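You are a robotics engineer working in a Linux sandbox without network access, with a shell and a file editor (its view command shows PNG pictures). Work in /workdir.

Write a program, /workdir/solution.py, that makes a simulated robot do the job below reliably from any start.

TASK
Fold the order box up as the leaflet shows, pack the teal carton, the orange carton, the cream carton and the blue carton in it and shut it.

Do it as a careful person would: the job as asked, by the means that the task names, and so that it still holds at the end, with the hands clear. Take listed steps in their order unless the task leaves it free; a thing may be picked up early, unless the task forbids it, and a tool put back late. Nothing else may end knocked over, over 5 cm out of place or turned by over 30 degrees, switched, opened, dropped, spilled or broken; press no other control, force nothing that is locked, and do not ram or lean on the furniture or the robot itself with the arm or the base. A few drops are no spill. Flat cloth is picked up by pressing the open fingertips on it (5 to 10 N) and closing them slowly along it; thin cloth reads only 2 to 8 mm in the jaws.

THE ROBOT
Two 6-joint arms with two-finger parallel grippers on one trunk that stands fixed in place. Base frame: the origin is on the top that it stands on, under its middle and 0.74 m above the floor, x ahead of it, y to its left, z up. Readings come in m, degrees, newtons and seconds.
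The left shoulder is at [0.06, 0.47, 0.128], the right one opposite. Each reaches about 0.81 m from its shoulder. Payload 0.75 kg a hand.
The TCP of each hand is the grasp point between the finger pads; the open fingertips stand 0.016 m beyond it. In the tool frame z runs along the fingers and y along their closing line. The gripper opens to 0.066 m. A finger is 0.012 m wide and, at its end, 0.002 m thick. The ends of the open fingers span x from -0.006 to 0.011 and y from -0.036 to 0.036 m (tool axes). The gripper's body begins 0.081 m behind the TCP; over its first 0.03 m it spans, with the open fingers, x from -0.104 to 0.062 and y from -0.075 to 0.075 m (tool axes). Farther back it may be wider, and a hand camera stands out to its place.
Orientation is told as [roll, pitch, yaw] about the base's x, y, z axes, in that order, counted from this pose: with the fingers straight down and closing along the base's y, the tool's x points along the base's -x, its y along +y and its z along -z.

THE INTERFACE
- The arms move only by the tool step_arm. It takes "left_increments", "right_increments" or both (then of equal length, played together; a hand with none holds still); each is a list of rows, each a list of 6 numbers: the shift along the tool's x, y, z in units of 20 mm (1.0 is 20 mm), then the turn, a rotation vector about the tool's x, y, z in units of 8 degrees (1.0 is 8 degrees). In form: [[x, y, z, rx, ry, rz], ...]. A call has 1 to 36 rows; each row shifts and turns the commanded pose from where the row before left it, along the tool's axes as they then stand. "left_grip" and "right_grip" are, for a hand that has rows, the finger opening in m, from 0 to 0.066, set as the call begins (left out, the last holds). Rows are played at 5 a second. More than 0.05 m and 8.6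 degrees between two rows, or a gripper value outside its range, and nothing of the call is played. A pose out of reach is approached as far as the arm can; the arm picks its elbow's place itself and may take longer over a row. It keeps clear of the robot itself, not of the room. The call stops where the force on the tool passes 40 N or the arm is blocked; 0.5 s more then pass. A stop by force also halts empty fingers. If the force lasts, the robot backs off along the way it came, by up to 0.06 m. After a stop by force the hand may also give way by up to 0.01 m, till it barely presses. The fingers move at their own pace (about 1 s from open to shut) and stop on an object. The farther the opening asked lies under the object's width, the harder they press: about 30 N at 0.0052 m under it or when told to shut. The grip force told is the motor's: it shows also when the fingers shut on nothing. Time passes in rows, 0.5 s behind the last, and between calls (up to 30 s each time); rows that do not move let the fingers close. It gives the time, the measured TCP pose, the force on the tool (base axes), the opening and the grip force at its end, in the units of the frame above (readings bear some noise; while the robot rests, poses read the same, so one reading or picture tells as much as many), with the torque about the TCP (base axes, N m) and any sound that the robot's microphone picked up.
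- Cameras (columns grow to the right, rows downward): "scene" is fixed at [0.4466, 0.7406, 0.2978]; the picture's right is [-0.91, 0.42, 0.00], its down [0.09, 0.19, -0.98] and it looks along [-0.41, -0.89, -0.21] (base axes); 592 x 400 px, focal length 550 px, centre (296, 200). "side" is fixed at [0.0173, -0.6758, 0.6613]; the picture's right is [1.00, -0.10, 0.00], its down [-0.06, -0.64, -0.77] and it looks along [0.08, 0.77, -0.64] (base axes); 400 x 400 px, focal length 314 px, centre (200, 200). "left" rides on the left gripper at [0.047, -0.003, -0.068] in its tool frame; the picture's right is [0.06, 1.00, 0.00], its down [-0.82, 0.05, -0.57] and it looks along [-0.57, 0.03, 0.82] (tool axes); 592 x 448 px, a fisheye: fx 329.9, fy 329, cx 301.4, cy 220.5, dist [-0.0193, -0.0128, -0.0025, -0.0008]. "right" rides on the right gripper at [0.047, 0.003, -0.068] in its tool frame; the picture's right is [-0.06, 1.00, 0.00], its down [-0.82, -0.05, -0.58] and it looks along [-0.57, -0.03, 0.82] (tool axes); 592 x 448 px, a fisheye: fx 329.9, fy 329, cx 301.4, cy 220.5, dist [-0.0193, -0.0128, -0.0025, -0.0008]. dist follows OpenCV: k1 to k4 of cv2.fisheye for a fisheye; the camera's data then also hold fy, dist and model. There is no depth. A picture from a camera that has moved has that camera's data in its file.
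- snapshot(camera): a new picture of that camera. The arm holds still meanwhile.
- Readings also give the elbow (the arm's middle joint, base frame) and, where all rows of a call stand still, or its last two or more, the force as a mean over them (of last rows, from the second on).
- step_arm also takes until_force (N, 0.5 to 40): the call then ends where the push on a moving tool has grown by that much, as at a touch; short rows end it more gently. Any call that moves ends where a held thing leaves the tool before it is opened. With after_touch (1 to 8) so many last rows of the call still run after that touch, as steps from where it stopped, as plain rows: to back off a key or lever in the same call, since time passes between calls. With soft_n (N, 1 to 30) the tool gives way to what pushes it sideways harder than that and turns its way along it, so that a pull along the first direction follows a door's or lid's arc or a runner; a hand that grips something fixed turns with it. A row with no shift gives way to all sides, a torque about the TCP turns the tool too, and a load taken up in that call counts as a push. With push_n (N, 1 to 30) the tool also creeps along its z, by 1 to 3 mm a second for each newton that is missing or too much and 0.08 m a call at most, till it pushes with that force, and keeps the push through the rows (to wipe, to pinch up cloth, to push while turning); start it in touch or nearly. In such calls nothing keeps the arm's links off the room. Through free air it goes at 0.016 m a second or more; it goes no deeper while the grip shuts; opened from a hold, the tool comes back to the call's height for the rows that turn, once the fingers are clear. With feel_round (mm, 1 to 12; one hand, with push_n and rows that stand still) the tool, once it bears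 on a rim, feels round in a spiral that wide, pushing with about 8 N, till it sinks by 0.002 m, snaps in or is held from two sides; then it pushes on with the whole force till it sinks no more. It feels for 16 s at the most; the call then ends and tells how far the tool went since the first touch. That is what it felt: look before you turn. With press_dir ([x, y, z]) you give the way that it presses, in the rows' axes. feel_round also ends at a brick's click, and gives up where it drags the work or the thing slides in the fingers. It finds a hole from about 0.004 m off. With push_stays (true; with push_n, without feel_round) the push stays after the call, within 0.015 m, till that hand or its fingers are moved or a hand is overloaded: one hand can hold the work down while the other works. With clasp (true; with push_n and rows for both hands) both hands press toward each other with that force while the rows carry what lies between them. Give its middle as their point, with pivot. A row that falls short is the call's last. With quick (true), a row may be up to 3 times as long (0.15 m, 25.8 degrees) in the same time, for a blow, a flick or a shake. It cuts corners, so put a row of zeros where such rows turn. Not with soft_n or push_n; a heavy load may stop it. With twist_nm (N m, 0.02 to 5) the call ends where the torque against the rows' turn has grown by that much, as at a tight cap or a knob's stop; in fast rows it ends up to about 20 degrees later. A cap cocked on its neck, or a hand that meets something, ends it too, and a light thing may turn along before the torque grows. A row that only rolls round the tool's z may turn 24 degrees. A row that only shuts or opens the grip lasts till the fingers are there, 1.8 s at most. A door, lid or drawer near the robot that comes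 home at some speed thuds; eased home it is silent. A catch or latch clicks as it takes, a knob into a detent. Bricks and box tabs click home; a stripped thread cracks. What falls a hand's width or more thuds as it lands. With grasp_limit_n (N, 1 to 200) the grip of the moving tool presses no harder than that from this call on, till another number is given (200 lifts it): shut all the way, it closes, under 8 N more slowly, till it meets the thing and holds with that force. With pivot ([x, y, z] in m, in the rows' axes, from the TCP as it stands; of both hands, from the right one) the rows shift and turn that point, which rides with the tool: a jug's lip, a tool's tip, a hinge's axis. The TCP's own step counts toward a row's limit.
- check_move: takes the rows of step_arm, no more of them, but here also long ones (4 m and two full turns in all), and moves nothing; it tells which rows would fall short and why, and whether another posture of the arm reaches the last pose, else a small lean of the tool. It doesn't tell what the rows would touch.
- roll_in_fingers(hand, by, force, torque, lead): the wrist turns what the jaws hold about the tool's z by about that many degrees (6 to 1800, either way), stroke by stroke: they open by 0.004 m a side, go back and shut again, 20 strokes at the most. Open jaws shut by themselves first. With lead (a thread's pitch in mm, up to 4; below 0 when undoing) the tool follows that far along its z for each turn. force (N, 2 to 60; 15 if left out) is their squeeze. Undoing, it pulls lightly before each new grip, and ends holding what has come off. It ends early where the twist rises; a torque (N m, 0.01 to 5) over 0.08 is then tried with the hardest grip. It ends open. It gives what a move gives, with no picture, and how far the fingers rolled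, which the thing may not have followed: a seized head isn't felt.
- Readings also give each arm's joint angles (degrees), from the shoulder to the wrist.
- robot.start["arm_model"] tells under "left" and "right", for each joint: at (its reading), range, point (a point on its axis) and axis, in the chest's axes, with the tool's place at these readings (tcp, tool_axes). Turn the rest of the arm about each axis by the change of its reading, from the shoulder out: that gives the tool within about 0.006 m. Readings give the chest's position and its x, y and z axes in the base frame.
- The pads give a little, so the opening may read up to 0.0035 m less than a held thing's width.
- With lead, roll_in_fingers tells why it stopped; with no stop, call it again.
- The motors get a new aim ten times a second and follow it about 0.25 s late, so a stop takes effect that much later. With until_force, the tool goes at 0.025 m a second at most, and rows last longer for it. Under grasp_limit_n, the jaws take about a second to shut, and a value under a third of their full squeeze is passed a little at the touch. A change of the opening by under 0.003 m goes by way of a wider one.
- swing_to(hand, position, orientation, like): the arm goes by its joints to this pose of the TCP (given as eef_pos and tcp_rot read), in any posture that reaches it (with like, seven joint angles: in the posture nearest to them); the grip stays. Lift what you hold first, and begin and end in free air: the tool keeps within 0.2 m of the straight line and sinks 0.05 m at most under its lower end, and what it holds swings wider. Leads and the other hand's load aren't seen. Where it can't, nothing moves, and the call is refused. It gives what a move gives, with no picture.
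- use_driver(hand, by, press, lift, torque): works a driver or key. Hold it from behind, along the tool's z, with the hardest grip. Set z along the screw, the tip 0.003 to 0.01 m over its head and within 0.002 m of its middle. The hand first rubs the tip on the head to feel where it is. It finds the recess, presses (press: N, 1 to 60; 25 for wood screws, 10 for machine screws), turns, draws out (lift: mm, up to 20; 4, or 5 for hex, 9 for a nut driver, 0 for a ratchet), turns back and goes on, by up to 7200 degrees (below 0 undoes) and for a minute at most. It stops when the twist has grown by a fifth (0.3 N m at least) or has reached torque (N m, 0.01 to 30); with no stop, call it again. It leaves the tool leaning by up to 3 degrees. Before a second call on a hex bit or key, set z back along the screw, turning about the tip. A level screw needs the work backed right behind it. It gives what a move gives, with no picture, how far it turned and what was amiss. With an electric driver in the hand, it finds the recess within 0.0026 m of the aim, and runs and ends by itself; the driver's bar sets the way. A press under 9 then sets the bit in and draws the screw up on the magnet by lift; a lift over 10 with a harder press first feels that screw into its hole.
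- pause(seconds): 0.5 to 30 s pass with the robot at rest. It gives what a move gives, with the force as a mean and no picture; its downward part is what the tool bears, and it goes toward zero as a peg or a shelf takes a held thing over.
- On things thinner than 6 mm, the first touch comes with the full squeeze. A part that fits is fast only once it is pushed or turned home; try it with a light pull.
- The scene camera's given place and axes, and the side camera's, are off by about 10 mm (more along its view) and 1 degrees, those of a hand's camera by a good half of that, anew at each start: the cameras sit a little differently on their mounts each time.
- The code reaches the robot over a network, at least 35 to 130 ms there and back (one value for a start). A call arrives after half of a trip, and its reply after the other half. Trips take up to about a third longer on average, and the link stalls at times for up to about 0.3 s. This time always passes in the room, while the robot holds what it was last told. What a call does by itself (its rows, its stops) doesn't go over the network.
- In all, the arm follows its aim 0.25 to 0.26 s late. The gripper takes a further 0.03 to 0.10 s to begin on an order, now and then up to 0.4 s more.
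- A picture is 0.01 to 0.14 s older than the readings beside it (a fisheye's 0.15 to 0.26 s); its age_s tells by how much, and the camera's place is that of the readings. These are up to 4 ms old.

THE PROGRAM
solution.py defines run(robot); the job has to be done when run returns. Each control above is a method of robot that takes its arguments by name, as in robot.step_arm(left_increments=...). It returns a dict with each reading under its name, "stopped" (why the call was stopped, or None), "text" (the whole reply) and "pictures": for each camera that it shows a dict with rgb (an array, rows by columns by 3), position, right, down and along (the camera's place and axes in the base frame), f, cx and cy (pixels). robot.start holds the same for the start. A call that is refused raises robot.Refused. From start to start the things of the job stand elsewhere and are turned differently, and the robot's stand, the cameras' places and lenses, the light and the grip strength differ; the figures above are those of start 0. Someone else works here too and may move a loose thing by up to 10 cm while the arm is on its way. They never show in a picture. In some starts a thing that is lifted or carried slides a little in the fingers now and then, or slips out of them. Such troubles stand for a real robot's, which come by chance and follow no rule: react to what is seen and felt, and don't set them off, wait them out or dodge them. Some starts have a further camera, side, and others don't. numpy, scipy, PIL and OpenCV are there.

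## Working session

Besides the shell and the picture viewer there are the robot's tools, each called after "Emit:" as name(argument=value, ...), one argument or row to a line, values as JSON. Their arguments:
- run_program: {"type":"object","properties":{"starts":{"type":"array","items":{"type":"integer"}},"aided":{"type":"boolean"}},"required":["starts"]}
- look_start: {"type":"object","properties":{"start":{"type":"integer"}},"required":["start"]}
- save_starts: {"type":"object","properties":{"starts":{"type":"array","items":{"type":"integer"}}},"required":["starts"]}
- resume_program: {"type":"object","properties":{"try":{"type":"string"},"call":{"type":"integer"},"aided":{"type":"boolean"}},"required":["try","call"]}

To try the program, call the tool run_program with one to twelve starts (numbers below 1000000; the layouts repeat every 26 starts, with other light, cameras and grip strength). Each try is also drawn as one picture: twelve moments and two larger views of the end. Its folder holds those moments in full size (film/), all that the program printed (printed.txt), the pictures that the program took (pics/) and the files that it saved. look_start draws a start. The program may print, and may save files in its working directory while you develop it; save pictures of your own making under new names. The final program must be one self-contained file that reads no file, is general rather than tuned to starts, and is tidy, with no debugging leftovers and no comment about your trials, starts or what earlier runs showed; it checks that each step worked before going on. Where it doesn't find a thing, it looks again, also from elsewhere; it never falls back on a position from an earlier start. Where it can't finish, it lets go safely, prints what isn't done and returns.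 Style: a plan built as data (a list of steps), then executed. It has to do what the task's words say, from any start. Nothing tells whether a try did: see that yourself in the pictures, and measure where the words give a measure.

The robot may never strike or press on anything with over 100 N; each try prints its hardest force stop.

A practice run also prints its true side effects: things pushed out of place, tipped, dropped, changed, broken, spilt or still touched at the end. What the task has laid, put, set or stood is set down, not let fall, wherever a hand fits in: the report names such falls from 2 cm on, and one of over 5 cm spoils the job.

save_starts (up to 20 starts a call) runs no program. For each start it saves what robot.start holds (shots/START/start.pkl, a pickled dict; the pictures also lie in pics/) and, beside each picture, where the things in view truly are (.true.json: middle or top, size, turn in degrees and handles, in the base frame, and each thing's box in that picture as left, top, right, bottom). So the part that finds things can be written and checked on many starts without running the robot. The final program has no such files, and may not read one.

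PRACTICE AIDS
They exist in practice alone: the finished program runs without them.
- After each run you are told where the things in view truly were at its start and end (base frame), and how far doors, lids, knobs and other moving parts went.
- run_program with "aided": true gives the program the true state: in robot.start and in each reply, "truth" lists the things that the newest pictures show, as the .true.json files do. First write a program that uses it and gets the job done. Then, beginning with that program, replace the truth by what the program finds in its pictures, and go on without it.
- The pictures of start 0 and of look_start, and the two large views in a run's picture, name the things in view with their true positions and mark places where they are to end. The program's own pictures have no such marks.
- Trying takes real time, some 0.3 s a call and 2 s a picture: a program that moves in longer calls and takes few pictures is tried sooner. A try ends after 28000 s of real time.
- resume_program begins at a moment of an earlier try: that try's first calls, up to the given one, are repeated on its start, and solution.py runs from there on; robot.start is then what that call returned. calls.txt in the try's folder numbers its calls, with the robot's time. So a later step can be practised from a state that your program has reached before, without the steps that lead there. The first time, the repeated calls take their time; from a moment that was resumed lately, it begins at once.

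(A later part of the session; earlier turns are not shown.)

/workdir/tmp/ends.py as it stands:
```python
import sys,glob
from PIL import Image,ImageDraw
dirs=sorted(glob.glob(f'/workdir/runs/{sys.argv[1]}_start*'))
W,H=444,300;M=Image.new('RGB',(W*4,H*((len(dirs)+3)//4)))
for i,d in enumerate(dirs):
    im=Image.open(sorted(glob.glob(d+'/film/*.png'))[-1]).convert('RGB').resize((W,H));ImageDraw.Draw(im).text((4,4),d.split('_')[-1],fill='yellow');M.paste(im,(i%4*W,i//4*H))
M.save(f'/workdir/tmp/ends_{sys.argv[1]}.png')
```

View /workdir/tmp/teal.png

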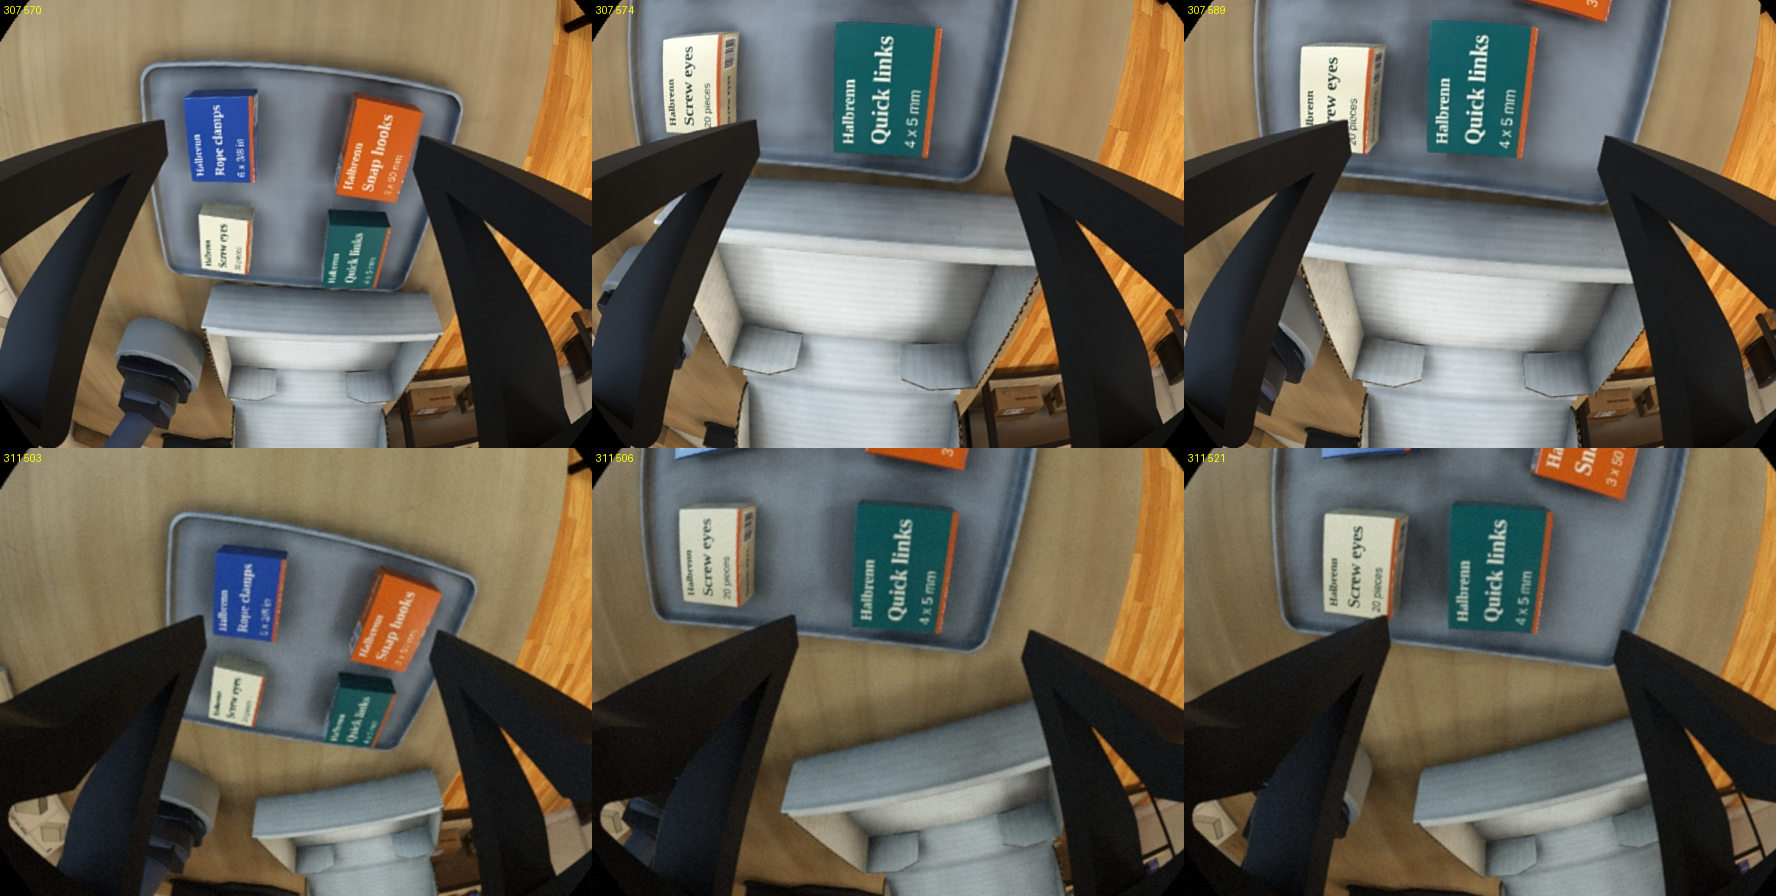

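Emit:
run_program(
  starts=[312,313,314,315,316,317,318,319,320,321,322,323],
)

```text
start 312: the program ran to its end; ended at 1057 s after 624 calls; force stops 0; side effects: none; picture: runs/067_start312/film.png
truly, at the start (base frame, m): order box middle [0.152, -0.13, 0.002], turned 92.0 degrees; teal carton middle [0.178, 0.16, 0.014], turned 96.0 degrees; order box inside top [0.15, -0.13, 0.003], turned 92.0 degrees; orange carton middle [0.174, 0.24, 0.013], turned 90.0 degrees; cream carton middle [0.085, 0.155, 0.013], turned 90.0 degrees; blue carton middle [0.081, 0.235, 0.014], turned 96.0 degrees; order box right front ear middle [0.245, -0.005, 0.002], turned to -0.0 degrees (shut 90.0, open 0.0); order box inner wall middle [0.302, -0.124, 0.002], turned to -0.0 degrees (shut 90.0, open 0.0); order box wall top middle [0.275, -0.125, 0.002], turned to -0.0 degrees (shut 90.0, open 0.0); order box front wall middle [0.248, -0.126, 0.002], turned to -0.0 degrees (shut 90.0, open 0.0); order box right side middle [0.147, -0.009, 0.002], turned to 0.0 degrees (shut 90.0, open 0.0); order box right back ear middle [0.052, -0.013, 0.002], turned to 0.0 degrees (shut 90.0, open 0.0); order box left front ear middle [0.254, -0.246, 0.002], turned to -0.0 degrees (shut 90.0, open 0.0); picking tray middle [0.128, 0.198, 0.006], turned 93.0 degrees; order box back wall middle [0.056, -0.134, 0.002], turned to -0.0 degrees (shut 90.0, open 0.0); order box left side middle [0.157, -0.25, 0.002], turned to 0.0 degrees (shut 90.0, open 0.0)
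truly, at the end (base frame, m): order box middle [0.217, -0.042, 0.002], turned -149.0 degrees; teal carton middle [0.238, -0.003, 0.013], turned 120.0 degrees; order box inside top [0.218, -0.044, 0.003], turned -149.0 degrees; orange carton middle [0.174, -0.041, 0.012], turned -61.0 degrees; cream carton middle [0.207, -0.096, 0.012], turned 120.0 degrees; blue carton middle [0.269, -0.057, 0.013], turned 119.0 degrees; picking tray middle [0.128, 0.198, 0.006], turned 93.0 degrees; order box right back ear middle [0.192, -0.137, 0.026], turned to 89.4 degrees (shut 90.0, open 0.0); order box back wall middle [0.254, -0.105, 0.026], turned to 87.5 degrees (shut 90.0, open 0.0); order box right lid wing middle [0.14, -0.093, 0.03], turned to 90.8 degrees (shut 90.0, open 0.0); order box left back ear middle [0.312, -0.066, 0.025], turned to 89.4 degrees (shut 90.0, open 0.0); order box right side middle [0.134, -0.092, 0.026], turned to 89.5 degrees (shut 90.0, open 0.0); order box lid middle [0.221, -0.048, 0.048], turned to 93.9 degrees (shut 90.0, open 0.0); order box left front ear middle [0.24, 0.051, 0.025], turned to 89.6 degrees (shut 90.0, open 0.0); order box wall top middle [0.182, 0.017, 0.05], turned to 87.1 degrees (shut 90.0, open 0.0); order box front wall middle [0.181, 0.019, 0.026], turned to 89.4 degrees (shut 90.0, open 0.0)
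truly, parts that move: order box right front ear turns from 90 (shut) to 0 (open) degrees: -0 at the start, -62.4 to 156.2 on the way, 89.6 at the end; order box inner wall turns from 90 (shut) to 0 (open) degrees: -0 at the start, -0 to 126.6 on the way, 92.1 at the end; order box wall top turns from 90 (shut) to 0 (open) degrees: -0 at the start, -0 to 89.2 on the way, 87.1 at the end; order box front wall turns from 90 (shut) to 0 (open) degrees: -0 at the start, -0.1 to 90.7 on the way, 89.4 at the end; order box right side turns from 90 (shut) to 0 (open) degrees: 0 at the start, 0 to 155.8 on the way, 89.5 at the end; order box right back ear turns from 90 (shut) to 0 (open) degrees: 0 at the start, -62.4 to 152.1 on the way, 89.4 at the end; order box left front ear turns from 90 (shut) to 0 (open) degrees: -0 at the start, -45.7 to 154.4 on the way, 89.6 at the end; order box back wall turns from 90 (shut) to 0 (open) degrees: -0 at the start, -1.7 to 90.5 on the way, 87.5 at the end

start 313: the program ran to its end; ended at 963 s after 574 calls; force stops 0; side effects: none; picture: runs/067_start313/film.png
truly, at the start (base frame, m): order box middle [0.17, -0.095, 0.002], turned 110.0 degrees; teal carton middle [0.181, 0.156, 0.014], turned 94.0 degrees; order box inside top [0.169, -0.096, 0.003], turned 110.0 degrees; orange carton middle [0.18, 0.236, 0.013], turned 88.0 degrees; cream carton middle [0.088, 0.155, 0.013], turned 88.0 degrees; blue carton middle [0.087, 0.235, 0.014], turned 94.0 degrees; order box wall top middle [0.286, -0.052, 0.002], turned to -0.0 degrees (shut 90.0, open 0.0); order box inner wall middle [0.311, -0.043, 0.002], turned to -0.0 degrees (shut 90.0, open 0.0); order box front wall middle [0.26, -0.062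, 0.002], turned to -0.0 degrees (shut 90.0, open 0.0); order box right front ear middle [0.22, 0.052, 0.002], turned to -0.0 degrees (shut 90.0, open 0.0); order box right side middle [0.128, 0.018, 0.002], turned to 0.0 degrees (shut 90.0, open 0.0); order box left front ear middle [0.303, -0.174, 0.002], turned to -0.0 degrees (shut 90.0, open 0.0); order box left side middle [0.212, -0.208, 0.002], turned to 0.0 degrees (shut 90.0, open 0.0); order box back wall middle [0.08, -0.128, 0.002], turned to -0.0 degrees (shut 90.0, open 0.0); order box right back ear middle [0.039, -0.015, 0.002], turned to 0.0 degrees (shut 90.0, open 0.0); picking tray middle [0.133, 0.196, 0.006], turned 91.0 degrees
truly, at the end (base frame, m): order box middle [0.22, -0.042, 0.002], turned -150.0 degrees; teal carton middle [0.238, -0.004, 0.013], turned 119.0 degrees; order box inside top [0.22, -0.044, 0.003], turned -150.0 degrees; orange carton middle [0.176, -0.04, 0.012], turned 120.0 degrees; cream carton middle [0.207, -0.096, 0.012], turned 119.0 degrees; blue carton middle [0.271, -0.057, 0.013], turned 119.0 degrees; picking tray middle [0.133, 0.196, 0.006], turned 91.0 degrees; order box right back ear middle [0.193, -0.136, 0.025], turned to 89.4 degrees (shut 90.0, open 0.0); order box back wall middle [0.256, -0.106, 0.026], turned to 87.5 degrees (shut 90.0, open 0.0); order box right lid wing middle [0.144, -0.091, 0.03], turned to 95.9 degrees (shut 90.0, open 0.0); order box left back ear middle [0.314, -0.067, 0.026], turned to 89.4 degrees (shut 90.0, open 0.0); order box right side middle [0.136, -0.09, 0.026], turned to 90.0 degrees (shut 90.0, open 0.0); order box lid middle [0.223, -0.049, 0.048], turned to 93.6 degrees (shut 90.0, open 0.0); order box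 left front ear middle [0.244, 0.05, 0.026], turned to 89.6 degrees (shut 90.0, open 0.0); order box wall top middle [0.186, 0.017, 0.05], turned to 87.1 degrees (shut 90.0, open 0.0); order box front wall middle [0.184, 0.02, 0.026], turned to 89.4 degrees (shut 90.0, open 0.0)
truly, parts that move: order box wall top turns from 90 (shut) to 0 (open) degrees: -0 at the start, -0 to 89.1 on the way, 87.1 at the end; order box inner wall turns from 90 (shut) to 0 (open) degrees: -0 at the start, -0 to 125.4 on the way, 92 at the end; order box front wall turns from 90 (shut) to 0 (open) degrees: -0 at the start, -0.1 to 90.6 on the way, 89.4 at the end; order box right front ear turns from 90 (shut) to 0 (open) degrees: -0 at the start, -63.2 to 157.6 on the way, 89.6 at the end; order box right side turns from 90 (shut) to 0 (open) degrees: 0 at the start, 0 to 156 on the way, 90 at the end; order box left front ear turns from 90 (shut) to 0 (open) degrees: -0 at the start, -41.8 to 154.7 on the way, 89.6 at the end; order box left side turns from 90 (shut) to 0 (open) degrees: 0 at the start, 0 to 149.9 on the way, 89.6 at the end; order box back wall turns from 90 (shut) to 0 (open) degrees: -0 at the start, -1.9 to 90.5 on the way, 87.5 at the end
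pack the orange carton: the orange carton is not where it was

start 314: the program ran to its end; ended at 877 s after 513 calls; force stops 0; side effects: none; picture: runs/067_start314/film.png
truly, at the start (base frame, m): order box middle [0.154, 0.023, 0.002], turned -84.0 degrees; teal carton middle [0.082, -0.196, 0.014], turned -92.0 degrees; order box inside top [0.156, 0.023, 0.003], turned -84.0 degrees; orange carton middle [0.075, -0.276, 0.013], turned -98.0 degrees; cream carton middle [0.175, -0.204, 0.013], turned -98.0 degrees; blue carton middle [0.168, -0.284, 0.014], turned -92.0 degrees; order box left lid wing middle [0.33, 0.153, 0.002], turned to 0.0 degrees (shut 90.0, open 0.0); picking tray middle [0.126, -0.24, 0.006], turned -95.0 degrees; order box left back ear middle [0.236, 0.153, 0.002], turned to 0.0 degrees (shut 90.0, open 0.0); order box right lid wing middle [0.355, -0.066, 0.002], turned to 0.0 degrees (shut 90.0, open 0.0); order box right back ear middle [0.262, -0.087, 0.002], turned to 0.0 degrees (shut 90.0, open 0.0)
truly, at the end (base frame, m): order box middle [0.343, -0.101, 0.002], turned 50.0 degrees; teal carton middle [0.337, -0.145, 0.013], turned -40.0 degrees; order box inside top [0.342, -0.1, 0.003], turned 50.0 degrees; orange carton middle [0.383, -0.086, 0.012], turned -40.0 degrees; cream carton middle [0.336, -0.046, 0.012], turned -41.0 degrees; blue carton middle [0.291, -0.105, 0.013], turned -40.0 degrees; order box left front ear middle [0.352, -0.196, 0.025], turned to 89.6 degrees (shut 90.0, open 0.0); order box left side middle [0.281, -0.174, 0.026], turned to 90.3 degrees (shut 90.0, open 0.0); order box left lid wing middle [0.281, -0.168, 0.031], turned to 90.4 degrees (shut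 90.0, open 0.0); picking tray middle [0.126, -0.24, 0.006], turned -95.0 degrees; order box wall top middle [0.396, -0.145, 0.05], turned to 87.1 degrees (shut 90.0, open 0.0); order box front wall middle [0.398, -0.147, 0.026], turned to 89.4 degrees (shut 90.0, open 0.0); order box lid flap middle [0.389, -0.14, 0.029], turned to 86.9 degrees (shut 90.0, open 0.0); order box inner wall middle [0.393, -0.143, 0.026], turned to 92.0 degrees (shut 90.0, open 0.0); order box left back ear middle [0.246, -0.11, 0.025], turned to 89.4 degrees (shut 90.0, open 0.0); order box lid middle [0.338, -0.096, 0.049], turned to 92.8 degrees (shut 90.0, open 0.0)
truly, parts that move: order box left lid wing turns from 90 (shut) to 0 (open) degrees: 0 at the start, 0 to 153.7 on the way, 90.4 at the end; order box left back ear turns from 90 (shut) to 0 (open) degrees: 0 at the start, -66.6 to 155.4 on the way, 89.4 at the end; order box right lid wing turns from 90 (shut) to 0 (open) degrees: 0 at the start, 0 to 151.2 on the way, 88.8 at the end; order box right back ear turns from 90 (shut) to 0 (open) degrees: 0 at the start, -40.1 to 156.6 on the way, 89.4 at the end; order box left side turns from 90 (shut) to 0 (open) degrees: 0 at the start, 0 to 157.1 on the way, 90.3 at the end; order box right side turns from 90 (shut) to 0 (open) degrees: 0 at the start, 0 to 149.6 on the way, 89.1 at the end; order box right front ear turns from 90 (shut) to 0 (open) degrees: -0 at the start, -40.1 to 154.3 on the way, 89.6 at the end; order box left front ear turns from 90 (shut) to 0 (open) degrees: -0 at the start, -66.7 to 159.9 on the way, 89.6 at the end

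start 315: the program ran to its end; ended at 989 s after 609 calls; force stops 0; side effects: none; picture: runs/067_start315/film.png
truly, at the start (base frame, m): order box middle [0.163, 0.032, 0.002], turned -84.0 degrees; teal carton middle [0.08, -0.209, 0.014], turned -87.0 degrees; order box inside top [0.165, 0.032, 0.003], turned -84.0 degrees; orange carton middle [0.079, -0.289, 0.013], turned -93.0 degrees; cream carton middle [0.173, -0.21, 0.013], turned -93.0 degrees; blue carton middle [0.172, -0.29, 0.014], turned -87.0 degrees; picking tray middle [0.127, -0.25, 0.006], turned -90.0 degrees; order box right back ear middle [0.27, -0.078, 0.002], turned to 0.0 degrees (shut 90.0, open 0.0); order box right side middle [0.175, -0.088, 0.002], turned to 0.0 degrees (shut 90.0, open 0.0); order box left lid wing middle [0.34, 0.161, 0.002], turned to 0.0 degrees (shut 90.0, open 0.0); order box right lid wing middle [0.363, -0.058, 0.002], turned to 0.0 degrees (shut 90.0, open 0.0); order box right front ear middle [0.079, -0.098, 0.002], turned to -0.0 degrees (shut 90.0, open 0.0); order box left back ear middle [0.246, 0.161, 0.002], turned to 0.0 degrees (shut 90.0, open 0.0)
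truly, at the end (base frame, m): order box middle [0.322, -0.103, 0.002], turned 50.0 degrees; teal carton middle [0.316, -0.146, 0.013], turned -39.0 degrees; order box inside top [0.32, -0.101, 0.003], turned 50.0 degrees; orange carton middle [0.362, -0.088, 0.012], turned -39.0 degrees; cream carton middle [0.315, -0.049, 0.012], turned -40.0 degrees; blue carton middle [0.269, -0.107, 0.013], turned 140.0 degrees; order box left front ear middle [0.331, -0.198, 0.026], turned to 89.6 degrees (shut 90.0, open 0.0); order box left side middle [0.259, -0.177, 0.026], turned to 89.1 degrees (shut 90.0, open 0.0); order box left lid wing middle [0.26, -0.17, 0.032], turned to 91.8 degrees (shut 90.0, open 0.0); picking tray middle [0.127, -0.25, 0.006], turned -90.0 degrees; order box wall top middle [0.374, -0.147, 0.05], turned to 86.3 degrees (shut 90.0, open 0.0); order box front wall middle [0.377, -0.149, 0.026], turned to 89.4 degrees (shut 90.0, open 0.0); order box lid flap middle [0.368, -0.141, 0.031], turned to 87.2 degrees (shut 90.0, open 0.0); order box inner wall middle [0.371, -0.144, 0.026], turned to 92.8 degrees (shut 90.0, open 0.0); order box lid middle [0.316, -0.098, 0.05], turned to 92.4 degrees (shut 90.0, open 0.0); order box left back ear middle [0.224, -0.112, 0.026], turned to 89.4 degrees (shut 90.0, open 0.0)
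truly, parts that move: order box right back ear turns from 90 (shut) to 0 (open) degrees: 0 at the start, -35.7 to 156.9 on the way, 89.4 at the end; order box right side turns from 90 (shut) to 0 (open) degrees: 0 at the start, 0 to 148.5 on the way, 89.2 at the end; order box left lid wing turns from 90 (shut) to 0 (open) degrees: 0 at the start, 0 to 156.5 on the way, 91.8 at the end; order box right lid wing turns from 90 (shut) to 0 (open) degrees: 0 at the start, 0 to 149.3 on the way, 87.9 at the end; order box right front ear turns from 90 (shut) to 0 (open) degrees: -0 at the start, -35.8 to 155 on the way, 89.6 at the end; order box left back ear turns from 90 (shut) to 0 (open) degrees: 0 at the start, -61.9 to 156.1 on the way, 89.4 at the end; order box left side turns from 90 (shut) to 0 (open) degrees: 0 at the start, 0 to 155.6 on the way, 89.1 at the end; order box left front ear turns from 90 (shut) to 0 (open) degrees: -0 at the start, -61.9 to 160 on the way, 89.6 at the end
pack the cream carton: the cream carton is not to be seen
pack the cream carton: the fingers do not fit round the cream carton

start 316: the program ran to its end; ended at 920 s after 564 calls; force stops 0; side effects: none; picture: runs/067_start316/film.png
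truly, at the start (base frame, m): order box middle [0.14, -0.13, 0.002], turned 87.0 degrees; teal carton middle [0.179, 0.179, 0.014], turned 95.0 degrees; order box inside top [0.138, -0.129, 0.003], turned 87.0 degrees; orange carton middle [0.176, 0.258, 0.013], turned 89.0 degrees; cream carton middle [0.086, 0.175, 0.013], turned 89.0 degrees; blue carton middle [0.083, 0.255, 0.014], turned 95.0 degrees; picking tray middle [0.13, 0.217, 0.006], turned 92.0 degrees; order box left front ear middle [0.231, -0.255, 0.002], turned to -0.0 degrees (shut 90.0, open 0.0); order box left side middle [0.133, -0.25, 0.002], turned to 0.0 degrees (shut 90.0, open 0.0); order box inner wall middle [0.29, -0.138, 0.002], turned to 0.0 degrees (shut 90.0, open 0.0); order box wall top middle [0.263, -0.136, 0.002], turned to -0.0 degrees (shut 90.0, open 0.0); order box front wall middle [0.236, -0.135, 0.002], turned to -0.0 degrees (shut 90.0, open 0.0); order box right front ear middle [0.244, -0.015, 0.002], turned to -0.0 degrees (shut 90.0, open 0.0)
truly, at the end (base frame, m): order box middle [0.173, 0.04, 0.002], turned 179.0 degrees; teal carton middle [0.211, 0.064, 0.013], turned 89.0 degrees; order box inside top [0.173, 0.039, 0.003], turned 179.0 degrees; orange carton middle [0.138, 0.064, 0.012], turned -91.0 degrees; cream carton middle [0.137, -0.001, 0.012], turned 88.0 degrees; blue carton middle [0.211, 0.0, 0.013], turned 89.0 degrees; picking tray middle [0.13, 0.217, 0.006], turned 92.0 degrees; order box wall top middle [0.175, 0.109, 0.05], turned to 80.8 degrees (shut 90.0, open 0.0); order box left front ear middle [0.242, 0.108, 0.026], turned to 89.6 degrees (shut 90.0, open 0.0); order box front wall middle [0.175, 0.112, 0.026], turned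 to 89.5 degrees (shut 90.0, open 0.0); order box inner wall middle [0.174, 0.105, 0.027], turned to 98.2 degrees (shut 90.0, open 0.0); order box lid flap middle [0.174, 0.1, 0.028], turned to 86.2 degrees (shut 90.0, open 0.0); order box left side middle [0.27, 0.039, 0.026], turned to 89.4 degrees (shut 90.0, open 0.0); order box left lid wing middle [0.266, 0.034, 0.03], turned to 87.7 degrees (shut 90.0, open 0.0); order box lid middle [0.173, 0.033, 0.048], turned to 93.5 degrees (shut 90.0, open 0.0); order box left back ear middle [0.242, -0.029, 0.026], turned to 89.5 degrees (shut 90.0, open 0.0)
truly, parts that move: order box left front ear turns from 90 (shut) to 0 (open) degrees: -0 at the start, -33.1 to 159.1 on the way, 89.6 at the end; order box left side turns from 90 (shut) to 0 (open) degrees: 0 at the start, 0 to 147.9 on the way, 89.4 at the end; order box inner wall turns from 90 (shut) to 0 (open) degrees: 0 at the start, 0 to 129.2 on the way, 98.2 at the end; order box wall top turns from 90 (shut) to 0 (open) degrees: -0 at the start, -0 to 81.8 on the way, 80.8 at the end; order box front wall turns from 90 (shut) to 0 (open) degrees: -0 at the start, -0.1 to 90.6 on the way, 89.5 at the end; order box right front ear turns from 90 (shut) to 0 (open) degrees: -0 at the start, -59.7 to 154.2 on the way, 89.6 at the end; order box left back ear turns from 90 (shut) to 0 (open) degrees: 0 at the start, -33.1 to 152.1 on the way, 89.5 at the end; order box back wall turns from 90 (shut) to 0 (open) degrees: -0 at the start, -1.3 to 90.5 on the way, 87.4 at the end

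start 317: the program ran to its end; ended at 1062 s after 604 calls; force stops 0; side effects: none; picture: runs/067_start317/film.png
truly, at the start (base frame, m): order box middle [0.164, -0.141, 0.002], turned 111.0 degrees; teal carton middle [0.187, 0.156, 0.014], turned 75.0 degrees; order box inside top [0.162, -0.141, 0.003], turned 111.0 degrees; orange carton middle [0.211, 0.232, 0.013], turned 69.0 degrees; cream carton middle [0.098, 0.184, 0.013], turned 69.0 degrees; blue carton middle [0.123, 0.261, 0.014], turned 75.0 degrees; order box inner wall middle [0.304, -0.087, 0.002], turned to -0.0 degrees (shut 90.0, open 0.0); order box wall top middle [0.279, -0.096, 0.002], turned to -0.0 degrees (shut 90.0, open 0.0); order box front wall middle [0.253, -0.106, 0.002], turned to -0.0 degrees (shut 90.0, open 0.0); order box right front ear middle [0.211, 0.007, 0.002], turned to -0.0 degrees (shut 90.0, open 0.0); order box left front ear middle [0.298, -0.218, 0.002], turned to -0.0 degrees (shut 90.0, open 0.0); order box right side middle [0.12, -0.028, 0.002], turned to 0.0 degrees (shut 90.0, open 0.0); order box left side middle [0.207, -0.253, 0.002], turned to 0.0 degrees (shut 90.0, open 0.0); picking tray middle [0.153, 0.209, 0.006], turned 72.0 degrees; order box back wall middle [0.074, -0.175, 0.002], turned to -0.0 degrees (shut 90.0, open 0.0); order box right back ear middle [0.032, -0.063, 0.002], turned to 0.0 degrees (shut 90.0, open 0.0)
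truly, at the end (base frame, m): order box middle [0.208, -0.041, 0.002], turned -158.0 degrees; teal carton middle [0.233, -0.003, 0.013], turned -69.0 degrees; order box inside top [0.208, -0.042, 0.003], turned -158.0 degrees; orange carton middle [0.166, -0.03, 0.012], turned -69.0 degrees; cream carton middle [0.191, -0.09, 0.012], turned 112.0 degrees; blue carton middle [0.257, -0.061, 0.013], turned -68.0 degrees; picking tray middle [0.153, 0.209, 0.006], turned 72.0 degrees; order box right back ear middle [0.169, -0.13, 0.025], turned to 89.4 degrees (shut 90.0, open 0.0); order box back wall middle [0.235, -0.108, 0.026], turned to 87.4 degrees (shut 90.0, open 0.0); order box left back ear middle [0.298, -0.078, 0.026], turned to 89.4 degrees (shut 90.0, open 0.0); order box lid middle [0.21, -0.047, 0.049], turned to 93.4 degrees (shut 90.0, open 0.0); order box right lid wing middle [0.125, -0.079, 0.03], turned to 94.0 degrees (shut 90.0, open 0.0); order box left front ear middle [0.245, 0.048, 0.026], turned to 89.6 degrees (shut 90.0, open 0.0); order box right side middle [0.118, -0.077, 0.026], turned to 90.0 degrees (shut 90.0, open 0.0); order box wall top middle [0.182, 0.023, 0.05], turned to 87.5 degrees (shut 90.0, open 0.0); order box left lid wing middle [0.295, -0.01, 0.03], turned to 89.1 degrees (shut 90.0, open 0.0)
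truly, parts that move: order box inner wall turns from 90 (shut) to 0 (open) degrees: -0 at the start, -1.4 to 128.8 on the way, 91.6 at the end; order box wall top turns from 90 (shut) to 0 (open) degrees: -0 at the start, -0.6 to 89.4 on the way, 87.5 at the end; order box front wall turns from 90 (shut) to 0 (open) degrees: -0 at the start, -0.1 to 90.7 on the way, 89.4 at the end; order box right front ear turns from 90 (shut) to 0 (open) degrees: -0 at the start, -59 to 154.4 on the way, 89.6 at the end; order box left front ear turns from 90 (shut) to 0 (open) degrees: -0 at the start, -49.1 to 154.4 on the way, 89.6 at the end; order box right side turns from 90 (shut) to 0 (open) degrees: 0 at the start, 0 to 154.8 on the way, 90 at the end; order box left side turns from 90 (shut) to 0 (open) degrees: 0 at the start, 0 to 151.8 on the way, 89.5 at the end; order box back wall turns from 90 (shut) to 0 (open) degrees: -0 at the start, -0.8 to 90.5 on the way, 87.4 at the end

start 318: the program ran to its end; ended at 809 s after 494 calls; force stops 0; side effects: none; picture: runs/067_start318/film.png
truly, at the start (base frame, m): order box middle [0.188, 0.041, 0.002], turned -106.0 degrees; teal carton middle [0.083, -0.164, 0.014], turned -94.0 degrees; order box inside top [0.19, 0.04, 0.003], turned -106.0 degrees; orange carton middle [0.074, -0.243, 0.013], turned -100.0 degrees; cream carton middle [0.175, -0.175, 0.013], turned -100.0 degrees; blue carton middle [0.166, -0.254, 0.014], turned -94.0 degrees; order box back wall middle [0.28, 0.014, 0.002], turned to -0.0 degrees (shut 90.0, open 0.0); order box lid middle [0.367, -0.011, 0.002], turned to 0.0 degrees (shut 90.0, open 0.0); order box right back ear middle [0.246, -0.101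, 0.002], turned to 0.0 degrees (shut 90.0, open 0.0); order box right lid wing middle [0.34, -0.118, 0.002], turned to 0.0 degrees (shut 90.0, open 0.0); order box right side middle [0.155, -0.075, 0.002], turned to 0.0 degrees (shut 90.0, open 0.0); order box left back ear middle [0.313, 0.13, 0.002], turned to 0.0 degrees (shut 90.0, open 0.0); order box left lid wing middle [0.401, 0.094, 0.002], turned to 0.0 degrees (shut 90.0, open 0.0); order box lid flap middle [0.45, -0.035, 0.002], turned to 0.0 degrees (shut 90.0, open 0.0); order box left side middle [0.222, 0.157, 0.002], turned to 0.0 degrees (shut 90.0, open 0.0); order box front wall middle [0.096, 0.067, 0.002], turned to -0.0 degrees (shut 90.0, open 0.0)
truly, at the end (base frame, m): order box middle [0.336, -0.058, 0.002], turned 10.0 degrees; teal carton middle [0.304, -0.089, 0.013], turned -79.0 degrees; order box inside top [0.335, -0.056, 0.003], turned 10.0 degrees; orange carton middle [0.375, -0.075, 0.012], turned -79.0 degrees; cream carton middle [0.364, -0.012, 0.012], turned 101.0 degrees; blue carton middle [0.292, -0.027, 0.013], turned 100.0 degrees; picking tray middle [0.126, -0.209, 0.006], turned -97.0 degrees; order box left front ear middle [0.281, -0.137, 0.026], turned to 89.6 degrees (shut 90.0, open 0.0); order box wall top middle [0.348, -0.125, 0.05], turned to 84.4 degrees (shut 90.0, open 0.0); order box front wall middle [0.348, -0.129, 0.026], turned to 89.4 degrees (shut 90.0, open 0.0); order box inner wall middle [0.347, -0.122, 0.027], turned to 94.7 degrees (shut 90.0, open 0.0); order box lid flap middle [0.346, -0.117, 0.03], turned to 87.2 degrees (shut 90.0, open 0.0); order box right front ear middle [0.414, -0.113, 0.026], turned to 89.6 degrees (shut 90.0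, open 0.0); order box left side middle [0.24, -0.075, 0.026], turned to 89.4 degrees (shut 90.0, open 0.0); order box left lid wing middle [0.246, -0.07, 0.032], turned to 95.8 degrees (shut 90.0, open 0.0); order box lid middle [0.334, -0.051, 0.05], turned to 92.4 degrees (shut 90.0, open 0.0)
truly, parts that move: order box back wall turns from 90 (shut) to 0 (open) degrees: -0 at the start, -2.1 to 90.5 on the way, 87.3 at the end; order box lid turns from 90 (shut) to 0 (open) degrees: 0 at the start, -1 to 92.4 on the way, 92.4 at the end; order box right back ear turns from 90 (shut) to 0 (open) degrees: 0 at the start, -55.2 to 148.8 on the way, 89.4 at the end; order box right lid wing turns from 90 (shut) to 0 (open) degrees: 0 at the start, 0 to 150.7 on the way, 88.8 at the end; order box right side turns from 90 (shut) to 0 (open) degrees: 0 at the start, 0 to 153.6 on the way, 89.1 at the end; order box left back ear turns from 90 (shut) to 0 (open) degrees: 0 at the start, -38.2 to 154.9 on the way, 89.4 at the end; order box left lid wing turns from 90 (shut) to 0 (open) degrees: 0 at the start, 0 to 163.6 on the way, 95.8 at the end; order box lid flap turns from 90 (shut) to 0 (open) degrees: 0 at the start, 0 to 108.6 on the way, 87.2 at the end

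start 319: the program ran to its end; ended at 881 s after 536 calls; force stops 0; side effects: none; picture: runs/067_start319/film.png
truly, at the start (base frame, m): order box middle [0.135, 0.042, 0.002], turned -90.0 degrees; teal carton middle [0.071, -0.201, 0.014], turned -93.0 degrees; order box inside top [0.136, 0.042, 0.003], turned -90.0 degrees; orange carton middle [0.062, -0.281, 0.013], turned -99.0 degrees; cream carton middle [0.163, -0.212, 0.013], turned -99.0 degrees; blue carton middle [0.154, -0.291, 0.014], turned -93.0 degrees; picking tray middle [0.114, -0.247, 0.006], turned -96.0 degrees; order box left lid wing middle [0.324, 0.151, 0.002], turned to 0.0 degrees (shut 90.0, open 0.0); order box leaflet middle [0.588, 0.142, 0.133], turned -80.0 degrees; order box right back ear middle [0.229, -0.079, 0.002], turned to 0.0 degrees (shut 90.0, open 0.0); order box left back ear middle [0.231, 0.162, 0.002], turned to 0.0 degrees (shut 90.0, open 0.0); order box right lid wing middle [0.323, -0.07, 0.002], turned to 0.0 degrees (shut 90.0, open 0.0); order box right side middle [0.134, -0.079, 0.002], turned to 0.0 degrees (shut 90.0, open 0.0); order box left side middle [0.135, 0.162, 0.002], turned to 0.0 degrees (shut 90.0, open 0.0)
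truly, at the end (base frame, m): order box middle [0.36, -0.085, 0.002], turned 57.0 degrees; teal carton middle [0.361, -0.131, 0.013], turned -33.0 degrees; order box inside top [0.359, -0.085, 0.003], turned 57.0 degrees; orange carton middle [0.399, -0.068, 0.012], turned -33.0 degrees; cream carton middle [0.347, -0.033, 0.012], turned 147.0 degrees; blue carton middle [0.309, -0.097, 0.013], turned 147.0 degrees; order box left side middle [0.308, -0.167, 0.026], turned to 89.6 degrees (shut 90.0, open 0.0); order box left lid wing middle [0.307, -0.16, 0.028], turned to 92.1 degrees (shut 90.0, open 0.0); order box left front ear middle [0.381, -0.179, 0.026], turned to 89.6 degrees (shut 90.0, open 0.0); picking tray middle [0.114, -0.247, 0.006], turned -96.0 degrees; order box left back ear middle [0.265, -0.107, 0.026], turned to 89.5 degrees (shut 90.0, open 0.0); order box wall top middle [0.418, -0.122, 0.05], turned to 86.5 degrees (shut 90.0, open 0.0); order box front wall middle [0.421, -0.124, 0.026], turned to 89.4 degrees (shut 90.0, open 0.0); order box inner wall middle [0.415, -0.12, 0.026], turned to 92.6 degrees (shut 90.0, open 0.0); order box lid flap middle [0.411, -0.118, 0.024], turned to 84.8 degrees (shut 90.0, open 0.0); order box lid middle [0.354, -0.082, 0.047], turned to 94.9 degrees (shut 90.0, open 0.0)
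truly, parts that move: order box left lid wing turns from 90 (shut) to 0 (open) degrees: 0 at the start, 0 to 156.5 on the way, 92.1 at the end; order box right back ear turns from 90 (shut) to 0 (open) degrees: 0 at the start, -59 to 157.1 on the way, 89.5 at the end; order box left back ear turns from 90 (shut) to 0 (open) degrees: 0 at the start, -68.7 to 155.3 on the way, 89.5 at the end; order box right lid wing turns from 90 (shut) to 0 (open) degrees: 0 at the start, 0 to 164.7 on the way, 96.5 at the end; order box right side turns from 90 (shut) to 0 (open) degrees: 0 at the start, 0 to 154.7 on the way, 89.6 at the end; order box left side turns from 90 (shut) to 0 (open) degrees: 0 at the start, 0 to 157.7 on the way, 89.6 at the end; order box left front ear turns from 90 (shut) to 0 (open) degrees: -0 at the start, -68.7 to 160.2 on the way, 89.6 at the end; order box back wall turns from 90 (shut) to 0 (open) degrees: -0 at the start, -1 to 90.5 on the way, 87.5 at the end

start 320: the program ran to its end; ended at 938 s after 565 calls; force stops 0; side effects: none; picture: runs/067_start320/film.png
truly, at the start (base frame, m): order box middle [0.153, -0.128, 0.002], turned 76.0 degrees; teal carton middle [0.175, 0.152, 0.014], turned 93.0 degrees; order box inside top [0.151, -0.127, 0.003], turned 76.0 degrees; orange carton middle [0.175, 0.232, 0.013], turned 87.0 degrees; cream carton middle [0.082, 0.152, 0.013], turned 87.0 degrees; blue carton middle [0.082, 0.232, 0.014], turned 93.0 degrees; order box right front ear middle [0.276, -0.034, 0.002], turned to -0.0 degrees (shut 90.0, open 0.0); order box right side middle [0.182, -0.01, 0.002], turned to 0.0 degrees (shut 90.0, open 0.0); order box front wall middle [0.246,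 -0.15, 0.002], turned to -0.0 degrees (shut 90.0, open 0.0); order box wall top middle [0.273, -0.157, 0.002], turned to -0.0 degrees (shut 90.0, open 0.0); order box inner wall middle [0.299, -0.163, 0.002], turned to -0.0 degrees (shut 90.0, open 0.0); order box right back ear middle [0.089, 0.012, 0.002], turned to 0.0 degrees (shut 90.0, open 0.0); picking tray middle [0.127, 0.192, 0.006], turned 90.0 degrees; order box back wall middle [0.06, -0.105, 0.002], turned to -0.0 degrees (shut 90.0, open 0.0); order box right lid wing middle [-0.005, 0.024, 0.002], turned to 0.0 degrees (shut 90.0, open 0.0); order box left front ear middle [0.219, -0.268, 0.002], turned to -0.0 degrees (shut 90.0, open 0.0)
truly, at the end (base frame, m): order box middle [0.209, -0.036, 0.002], turned -151.0 degrees; teal carton middle [0.23, 0.002, 0.013], turned 120.0 degrees; order box inside top [0.21, -0.038, 0.003], turned -151.0 degrees; orange carton middle [0.166, -0.034, 0.012], turned -60.0 degrees; cream carton middle [0.197, -0.088, 0.012], turned 119.0 degrees; blue carton middle [0.261, -0.053, 0.013], turned 119.0 degrees; picking tray middle [0.127, 0.192, 0.006], turned 90.0 degrees; order box right back ear middle [0.182, -0.13, 0.025], turned to 89.4 degrees (shut 90.0, open 0.0); order box back wall middle [0.245, -0.1, 0.026], turned to 87.4 degrees (shut 90.0, open 0.0); order box right lid wing middle [0.13, -0.086, 0.031], turned to 87.9 degrees (shut 90.0, open 0.0); order box left back ear middle [0.303, -0.062, 0.026], turned to 89.4 degrees (shut 90.0, open 0.0); order box right side middle [0.125, -0.084, 0.026], turned to 90.3 degrees (shut 90.0, open 0.0); order box left front ear middle [0.234, 0.056, 0.026], turned to 89.6 degrees (shut 90.0, open 0.0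); order box lid middle [0.212, -0.043, 0.049], turned to 93.1 degrees (shut 90.0, open 0.0); order box wall top middle [0.175, 0.023, 0.05], turned to 91.0 degrees (shut 90.0, open 0.0); order box front wall middle [0.174, 0.026, 0.026], turned to 89.4 degrees (shut 90.0, open 0.0)
truly, parts that move: order box right front ear turns from 90 (shut) to 0 (open) degrees: -0 at the start, -60.1 to 155.3 on the way, 89.6 at the end; order box right side turns from 90 (shut) to 0 (open) degrees: 0 at the start, 0 to 155.1 on the way, 90.3 at the end; order box front wall turns from 90 (shut) to 0 (open) degrees: -0 at the start, -0.1 to 90.7 on the way, 89.4 at the end; order box wall top turns from 90 (shut) to 0 (open) degrees: -0 at the start, -0 to 92.9 on the way, 91 at the end; order box inner wall turns from 90 (shut) to 0 (open) degrees: -0 at the start, -0 to 126.9 on the way, 88.1 at the end; order box right back ear turns from 90 (shut) to 0 (open) degrees: 0 at the start, -60 to 153.4 on the way, 89.4 at the end; order box back wall turns from 90 (shut) to 0 (open) degrees: -0 at the start, -1.4 to 90.5 on the way, 87.4 at the end; order box right lid wing turns from 90 (shut) to 0 (open) degrees: 0 at the start, 0 to 149.5 on the way, 87.9 at the end

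start 321: the program ran to its end; ended at 928 s after 538 calls; force stops 0; side effects: none; picture: runs/067_start321/film.png
truly, at the start (base frame, m): order box middle [0.136, 0.029, 0.002], turned -89.0 degrees; teal carton middle [0.064, -0.19, 0.014], turned -104.0 degrees; order box inside top [0.137, 0.029, 0.003], turned -89.0 degrees; orange carton middle [0.041, -0.267, 0.013], turned -110.0 degrees; cream carton middle [0.153, -0.217, 0.013], turned -110.0 degrees; blue carton middle [0.13, -0.294, 0.014], turned -104.0 degrees; order box left lid wing middle [0.323, 0.143, 0.002], turned to 0.0 degrees (shut 90.0, open 0.0); picking tray middle [0.099, -0.242, 0.006], turned -107.0 degrees; order box left back ear middle [0.228, 0.152, 0.002], turned to 0.0 degrees (shut 90.0, open 0.0); order box right lid wing middle [0.327, -0.077, 0.002], turned to 0.0 degrees (shut 90.0, open 0.0); order box right back ear middle [0.233, -0.089, 0.002], turned to 0.0 degrees (shut 90.0, open 0.0)
truly, at the end (base frame, m): order box middle [0.318, -0.06, 0.002], turned 51.0 degrees; teal carton middle [0.312, -0.104, 0.013], turned -39.0 degrees; order box inside top [0.317, -0.059, 0.003], turned 51.0 degrees; orange carton middle [0.36, -0.046, 0.012], turned -40.0 degrees; cream carton middle [0.312, -0.005, 0.012], turned 141.0 degrees; blue carton middle [0.265, -0.065, 0.013], turned 141.0 degrees; order box left front ear middle [0.328, -0.156, 0.026], turned to 89.6 degrees (shut 90.0, open 0.0); picking tray middle [0.099, -0.242, 0.006], turned -107.0 degrees; order box left side middle [0.257, -0.135, 0.026], turned to 89.7 degrees (shut 90.0, open 0.0); order box left lid wing middle [0.256, -0.128, 0.029], turned to 90.7 degrees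 (shut 90.0, open 0.0); order box wall top middle [0.371, -0.104, 0.05], turned to 84.7 degrees (shut 90.0, open 0.0); order box front wall middle [0.374, -0.106, 0.026], turned to 89.4 degrees (shut 90.0, open 0.0); order box inner wall middle [0.368, -0.101, 0.027], turned to 94.4 degrees (shut 90.0, open 0.0); order box lid flap middle [0.365, -0.098, 0.025], turned to 85.2 degrees (shut 90.0, open 0.0); order box lid middle [0.313, -0.056, 0.047], turned to 94.4 degrees (shut 90.0, open 0.0); order box left back ear middle [0.221, -0.071, 0.026], turned to 89.4 degrees (shut 90.0, open 0.0)
truly, parts that move: order box left lid wing turns from 90 (shut) to 0 (open) degrees: 0 at the start, 0 to 154.8 on the way, 90.7 at the end; order box left back ear turns from 90 (shut) to 0 (open) degrees: 0 at the start, -62.8 to 156.2 on the way, 89.4 at the end; order box right lid wing turns from 90 (shut) to 0 (open) degrees: 0 at the start, 0 to 153.2 on the way, 89.9 at the end; order box right back ear turns from 90 (shut) to 0 (open) degrees: 0 at the start, -30.2 to 154.2 on the way, 89.5 at the end; order box left side turns from 90 (shut) to 0 (open) degrees: 0 at the start, 0 to 155.9 on the way, 89.7 at the end; order box right side turns from 90 (shut) to 0 (open) degrees: 0 at the start, 0 to 147.3 on the way, 89 at the end; order box left front ear turns from 90 (shut) to 0 (open) degrees: -0 at the start, -62.9 to 160.4 on the way, 89.6 at the end; order box back wall turns from 90 (shut) to 0 (open) degrees: -0 at the start, -0.8 to 90.5 on the way, 87.5 at the end
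pack the orange carton: the fingers have missed the orange carton

start 322: the program ran to its end; ended at 869 s after 516 calls; force stops 0; side effects: none; picture: runs/067_start322/film.png
truly, at the start (base frame, m): order box middle [0.177, 0.067, 0.002], turned -64.0 degrees; teal carton middle [0.062, -0.23, 0.014], turned -88.0 degrees; order box inside top [0.179, 0.068, 0.003], turned -64.0 degrees; orange carton middle [0.06, -0.309, 0.013], turned -94.0 degrees; cream carton middle [0.155, -0.232, 0.013], turned -94.0 degrees; blue carton middle [0.153, -0.312, 0.014], turned -88.0 degrees; order box left lid wing middle [0.297, 0.25, 0.002], turned to 0.0 degrees (shut 90.0, open 0.0); picking tray middle [0.109, -0.271, 0.006], turned -91.0 degrees; order box lid flap middle [0.421, 0.189, 0.002], turned to 0.0 degrees (shut 90.0, open 0.0); order box left back ear middle [0.209, 0.217, 0.002], turned to 0.0 degrees (shut 90.0, open 0.0); order box lid middle [0.344, 0.15, 0.002], turned to 0.0 degrees (shut 90.0, open 0.0); order box back wall middle [0.263, 0.11, 0.002], turned to -0.0 degrees (shut 90.0, open 0.0)
truly, at the end (base frame, m): order box middle [0.177, -0.064, 0.002], turned -40.0 degrees; teal carton middle [0.134, -0.059, 0.013], turned -130.0 degrees; order box inside top [0.178, -0.063, 0.003], turned -40.0 degrees; orange carton middle [0.191, -0.105, 0.012], turned -130.0 degrees; cream carton middle [0.23, -0.058, 0.012], turned -130.0 degrees; blue carton middle [0.173, -0.01, 0.013], turned 50.0 degrees; picking tray middle [0.109, -0.271, 0.006], turned -91.0 degrees; order box right front ear middle [0.185, -0.16, 0.025], turned to 89.6 degrees (shut 90.0, open 0.0); order box right side middle [0.251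, -0.126, 0.026], turned to 90.2 degrees (shut 90.0, open 0.0); order box right lid wing middle [0.251, -0.12, 0.031], turned to 89.8 degrees (shut 90.0, open 0.0); order box wall top middle [0.133, -0.117, 0.05], turned to 87.4 degrees (shut 90.0, open 0.0); order box front wall middle [0.131, -0.119, 0.026], turned to 89.4 degrees (shut 90.0, open 0.0); order box inner wall middle [0.136, -0.114, 0.026], turned to 91.8 degrees (shut 90.0, open 0.0); order box lid flap middle [0.139, -0.111, 0.029], turned to 86.6 degrees (shut 90.0, open 0.0); order box lid middle [0.182, -0.059, 0.049], turned to 93.0 degrees (shut 90.0, open 0.0); order box right back ear middle [0.274, -0.057, 0.025], turned to 89.4 degrees (shut 90.0, open 0.0)
truly, parts that move: order box left lid wing turns from 90 (shut) to 0 (open) degrees: 0 at the start, 0 to 150.4 on the way, 88.5 at the end; order box lid flap turns from 90 (shut) to 0 (open) degrees: 0 at the start, 0 to 107.6 on the way, 86.6 at the end; order box left back ear turns from 90 (shut) to 0 (open) degrees: 0 at the start, -57.6 to 152.1 on the way, 89.4 at the end; order box lid turns from 90 (shut) to 0 (open) degrees: 0 at the start, -1.1 to 93 on the way, 93 at the end; order box back wall turns from 90 (shut) to 0 (open) degrees: -0 at the start, -3.1 to 90.5 on the way, 87.4 at the end; order box left side turns from 90 (shut) to 0 (open) degrees: 0 at the start, 0 to 154.3 on the way, 89.2 at the end; order box right front ear turns from 90 (shut) to 0 (open) degrees: -0 at the start, -34.3 to 156.2 on the way, 89.6 at the end; order box left front ear turns from 90 (shut) to 0 (open) degrees: -0 at the start, -57.6 to 160.2 on the way, 89.6 at the end

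start 323: the program ran to its end; ended at 858 s after 515 calls; force stops 0; side effects: none; picture: runs/067_start323/film.png
truly, at the start (base frame, m): order box middle [0.152, 0.035, 0.002], turned -78.0 degrees; teal carton middle [0.077, -0.201, 0.014], turned -98.0 degrees; order box inside top [0.154, 0.035, 0.003], turned -78.0 degrees; orange carton middle [0.062, -0.28, 0.013], turned -104.0 degrees; cream carton middle [0.168, -0.218, 0.013], turned -104.0 degrees; blue carton middle [0.153, -0.297, 0.014], turned -98.0 degrees; picking tray middle [0.116, -0.249, 0.006], turned -101.0 degrees; order box left lid wing middle [0.315, 0.181, 0.002], turned to 0.0 degrees (shut 90.0, open 0.0); order box left back ear middle [0.221, 0.172, 0.002], turned to 0.0 degrees (shut 90.0, open 0.0); order box right side middle [0.177, -0.083, 0.002], turned to 0.0 degrees (shut 90.0, open 0.0); order box right back ear middle [0.27, -0.064, 0.002], turned to 0.0 degrees (shut 90.0, open 0.0); order box lid flap middle [0.419, 0.09, 0.002], turned to 0.0 degrees (shut 90.0, open 0.0); order box right front ear middle [0.081, -0.103, 0.002], turned to -0.0 degrees (shut 90.0, open 0.0)
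truly, at the end (base frame, m): order box middle [0.326, -0.062, 0.002], turned 51.0 degrees; teal carton middle [0.323, -0.106, 0.013], turned -39.0 degrees; order box inside top [0.325, -0.061, 0.003], turned 51.0 degrees; orange carton middle [0.369, -0.049, 0.012], turned 141.0 degrees; cream carton middle [0.319, -0.007, 0.012], turned 141.0 degrees; blue carton middle [0.273, -0.066, 0.013], turned 141.0 degrees; picking tray middle [0.116, -0.249, 0.006], turned -101.0 degrees; order box left front ear middle [0.337, -0.158, 0.026], turned to 89.6 degrees (shut 90.0, open 0.0); order box left side middle [0.266, -0.137, 0.026], turned to 90.1 degrees (shut 90.0, open 0.0); order box left lid wing middle [0.265, -0.13, 0.029], turned to 92.9 degrees (shut 90.0, open 0.0); order box wall top middle [0.38, -0.106, 0.05], turned to 84.0 degrees (shut 90.0, open 0.0); order box front wall middle [0.382, -0.108, 0.026], turned to 89.4 degrees (shut 90.0, open 0.0); order box inner wall middle [0.377, -0.103, 0.027], turned to 95.1 degrees (shut 90.0, open 0.0); order box lid flap middle [0.373, -0.1, 0.024], turned to 84.9 degrees (shut 90.0, open 0.0); order box left back ear middle [0.229, -0.073, 0.025], turned to 89.4 degrees (shut 90.0, open 0.0); order box lid middle [0.321, -0.058, 0.047], turned to 94.8 degrees (shut 90.0, open 0.0)
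truly, parts that move: order box left lid wing turns from 90 (shut) to 0 (open) degrees: 0 at the start, 0 to 161.7 on the way, 92.9 at the end; order box left back ear turns from 90 (shut) to 0 (open) degrees: 0 at the start, -65.4 to 152.2 on the way, 89.4 at the end; order box right side turns from 90 (shut) to 0 (open) degrees: 0 at the start, 0 to 149.9 on the way, 89.6 at the end; order box right back ear turns from 90 (shut) to 0 (open) degrees: 0 at the start, -41.6 to 156.5 on the way, 89.6 at the end; order box lid flap turns from 90 (shut) to 0 (open) degrees: 0 at the start, 0 to 109.3 on the way, 84.9 at the end; order box right front ear turns from 90 (shut) to 0 (open) degrees: -0 at the start, -41.6 to 153.9 on the way, 89.6 at the end; order box left side turns from 90 (shut) to 0 (open) degrees: 0 at the start, 0 to 156.7 on the way, 90.1 at the end; order box back wall turns from 90 (shut) to 0 (open) degrees: -0 at the start, -0.8 to 90.5 on the way, 87.5 at the end
```

```bash
cd /workdir
python3 tmp/ends.py 067; ls runs/067_start315/pics | grep png | tail -46 | tr '\n' ' '; echo; grep -c . runs/067_start316/calls.txt; grep -il click runs/067_start316/* 2>/dev/null
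```

```text
470_right.png 473_right.png 479_left.png 486_left.png 487_right.png 491_right.png 494_right.png 501_right.png 506_right.png 510_right.png 514_right.png 522_right.png 527_right.png 531_right.png 534_right.png 540_right.png 546_right.png 550_right.png 553_right.png 556_right.png 561_left.png 562_right.png 566_left.png 567_right.png 572_left.png 573_right.png 579_left.png 580_right.png 583_right.png 586_right.png 589_right.png 593_left.png 594_right.png 598_left.png 599_right.png 603_left.png 604_right.png 611_left.png 612_right.png 615_right.png 618_right.png 624_right.png 629_right.png 632_right.png 651_left.png 652_right.png 
564
runs/067_start316/solution.py
```

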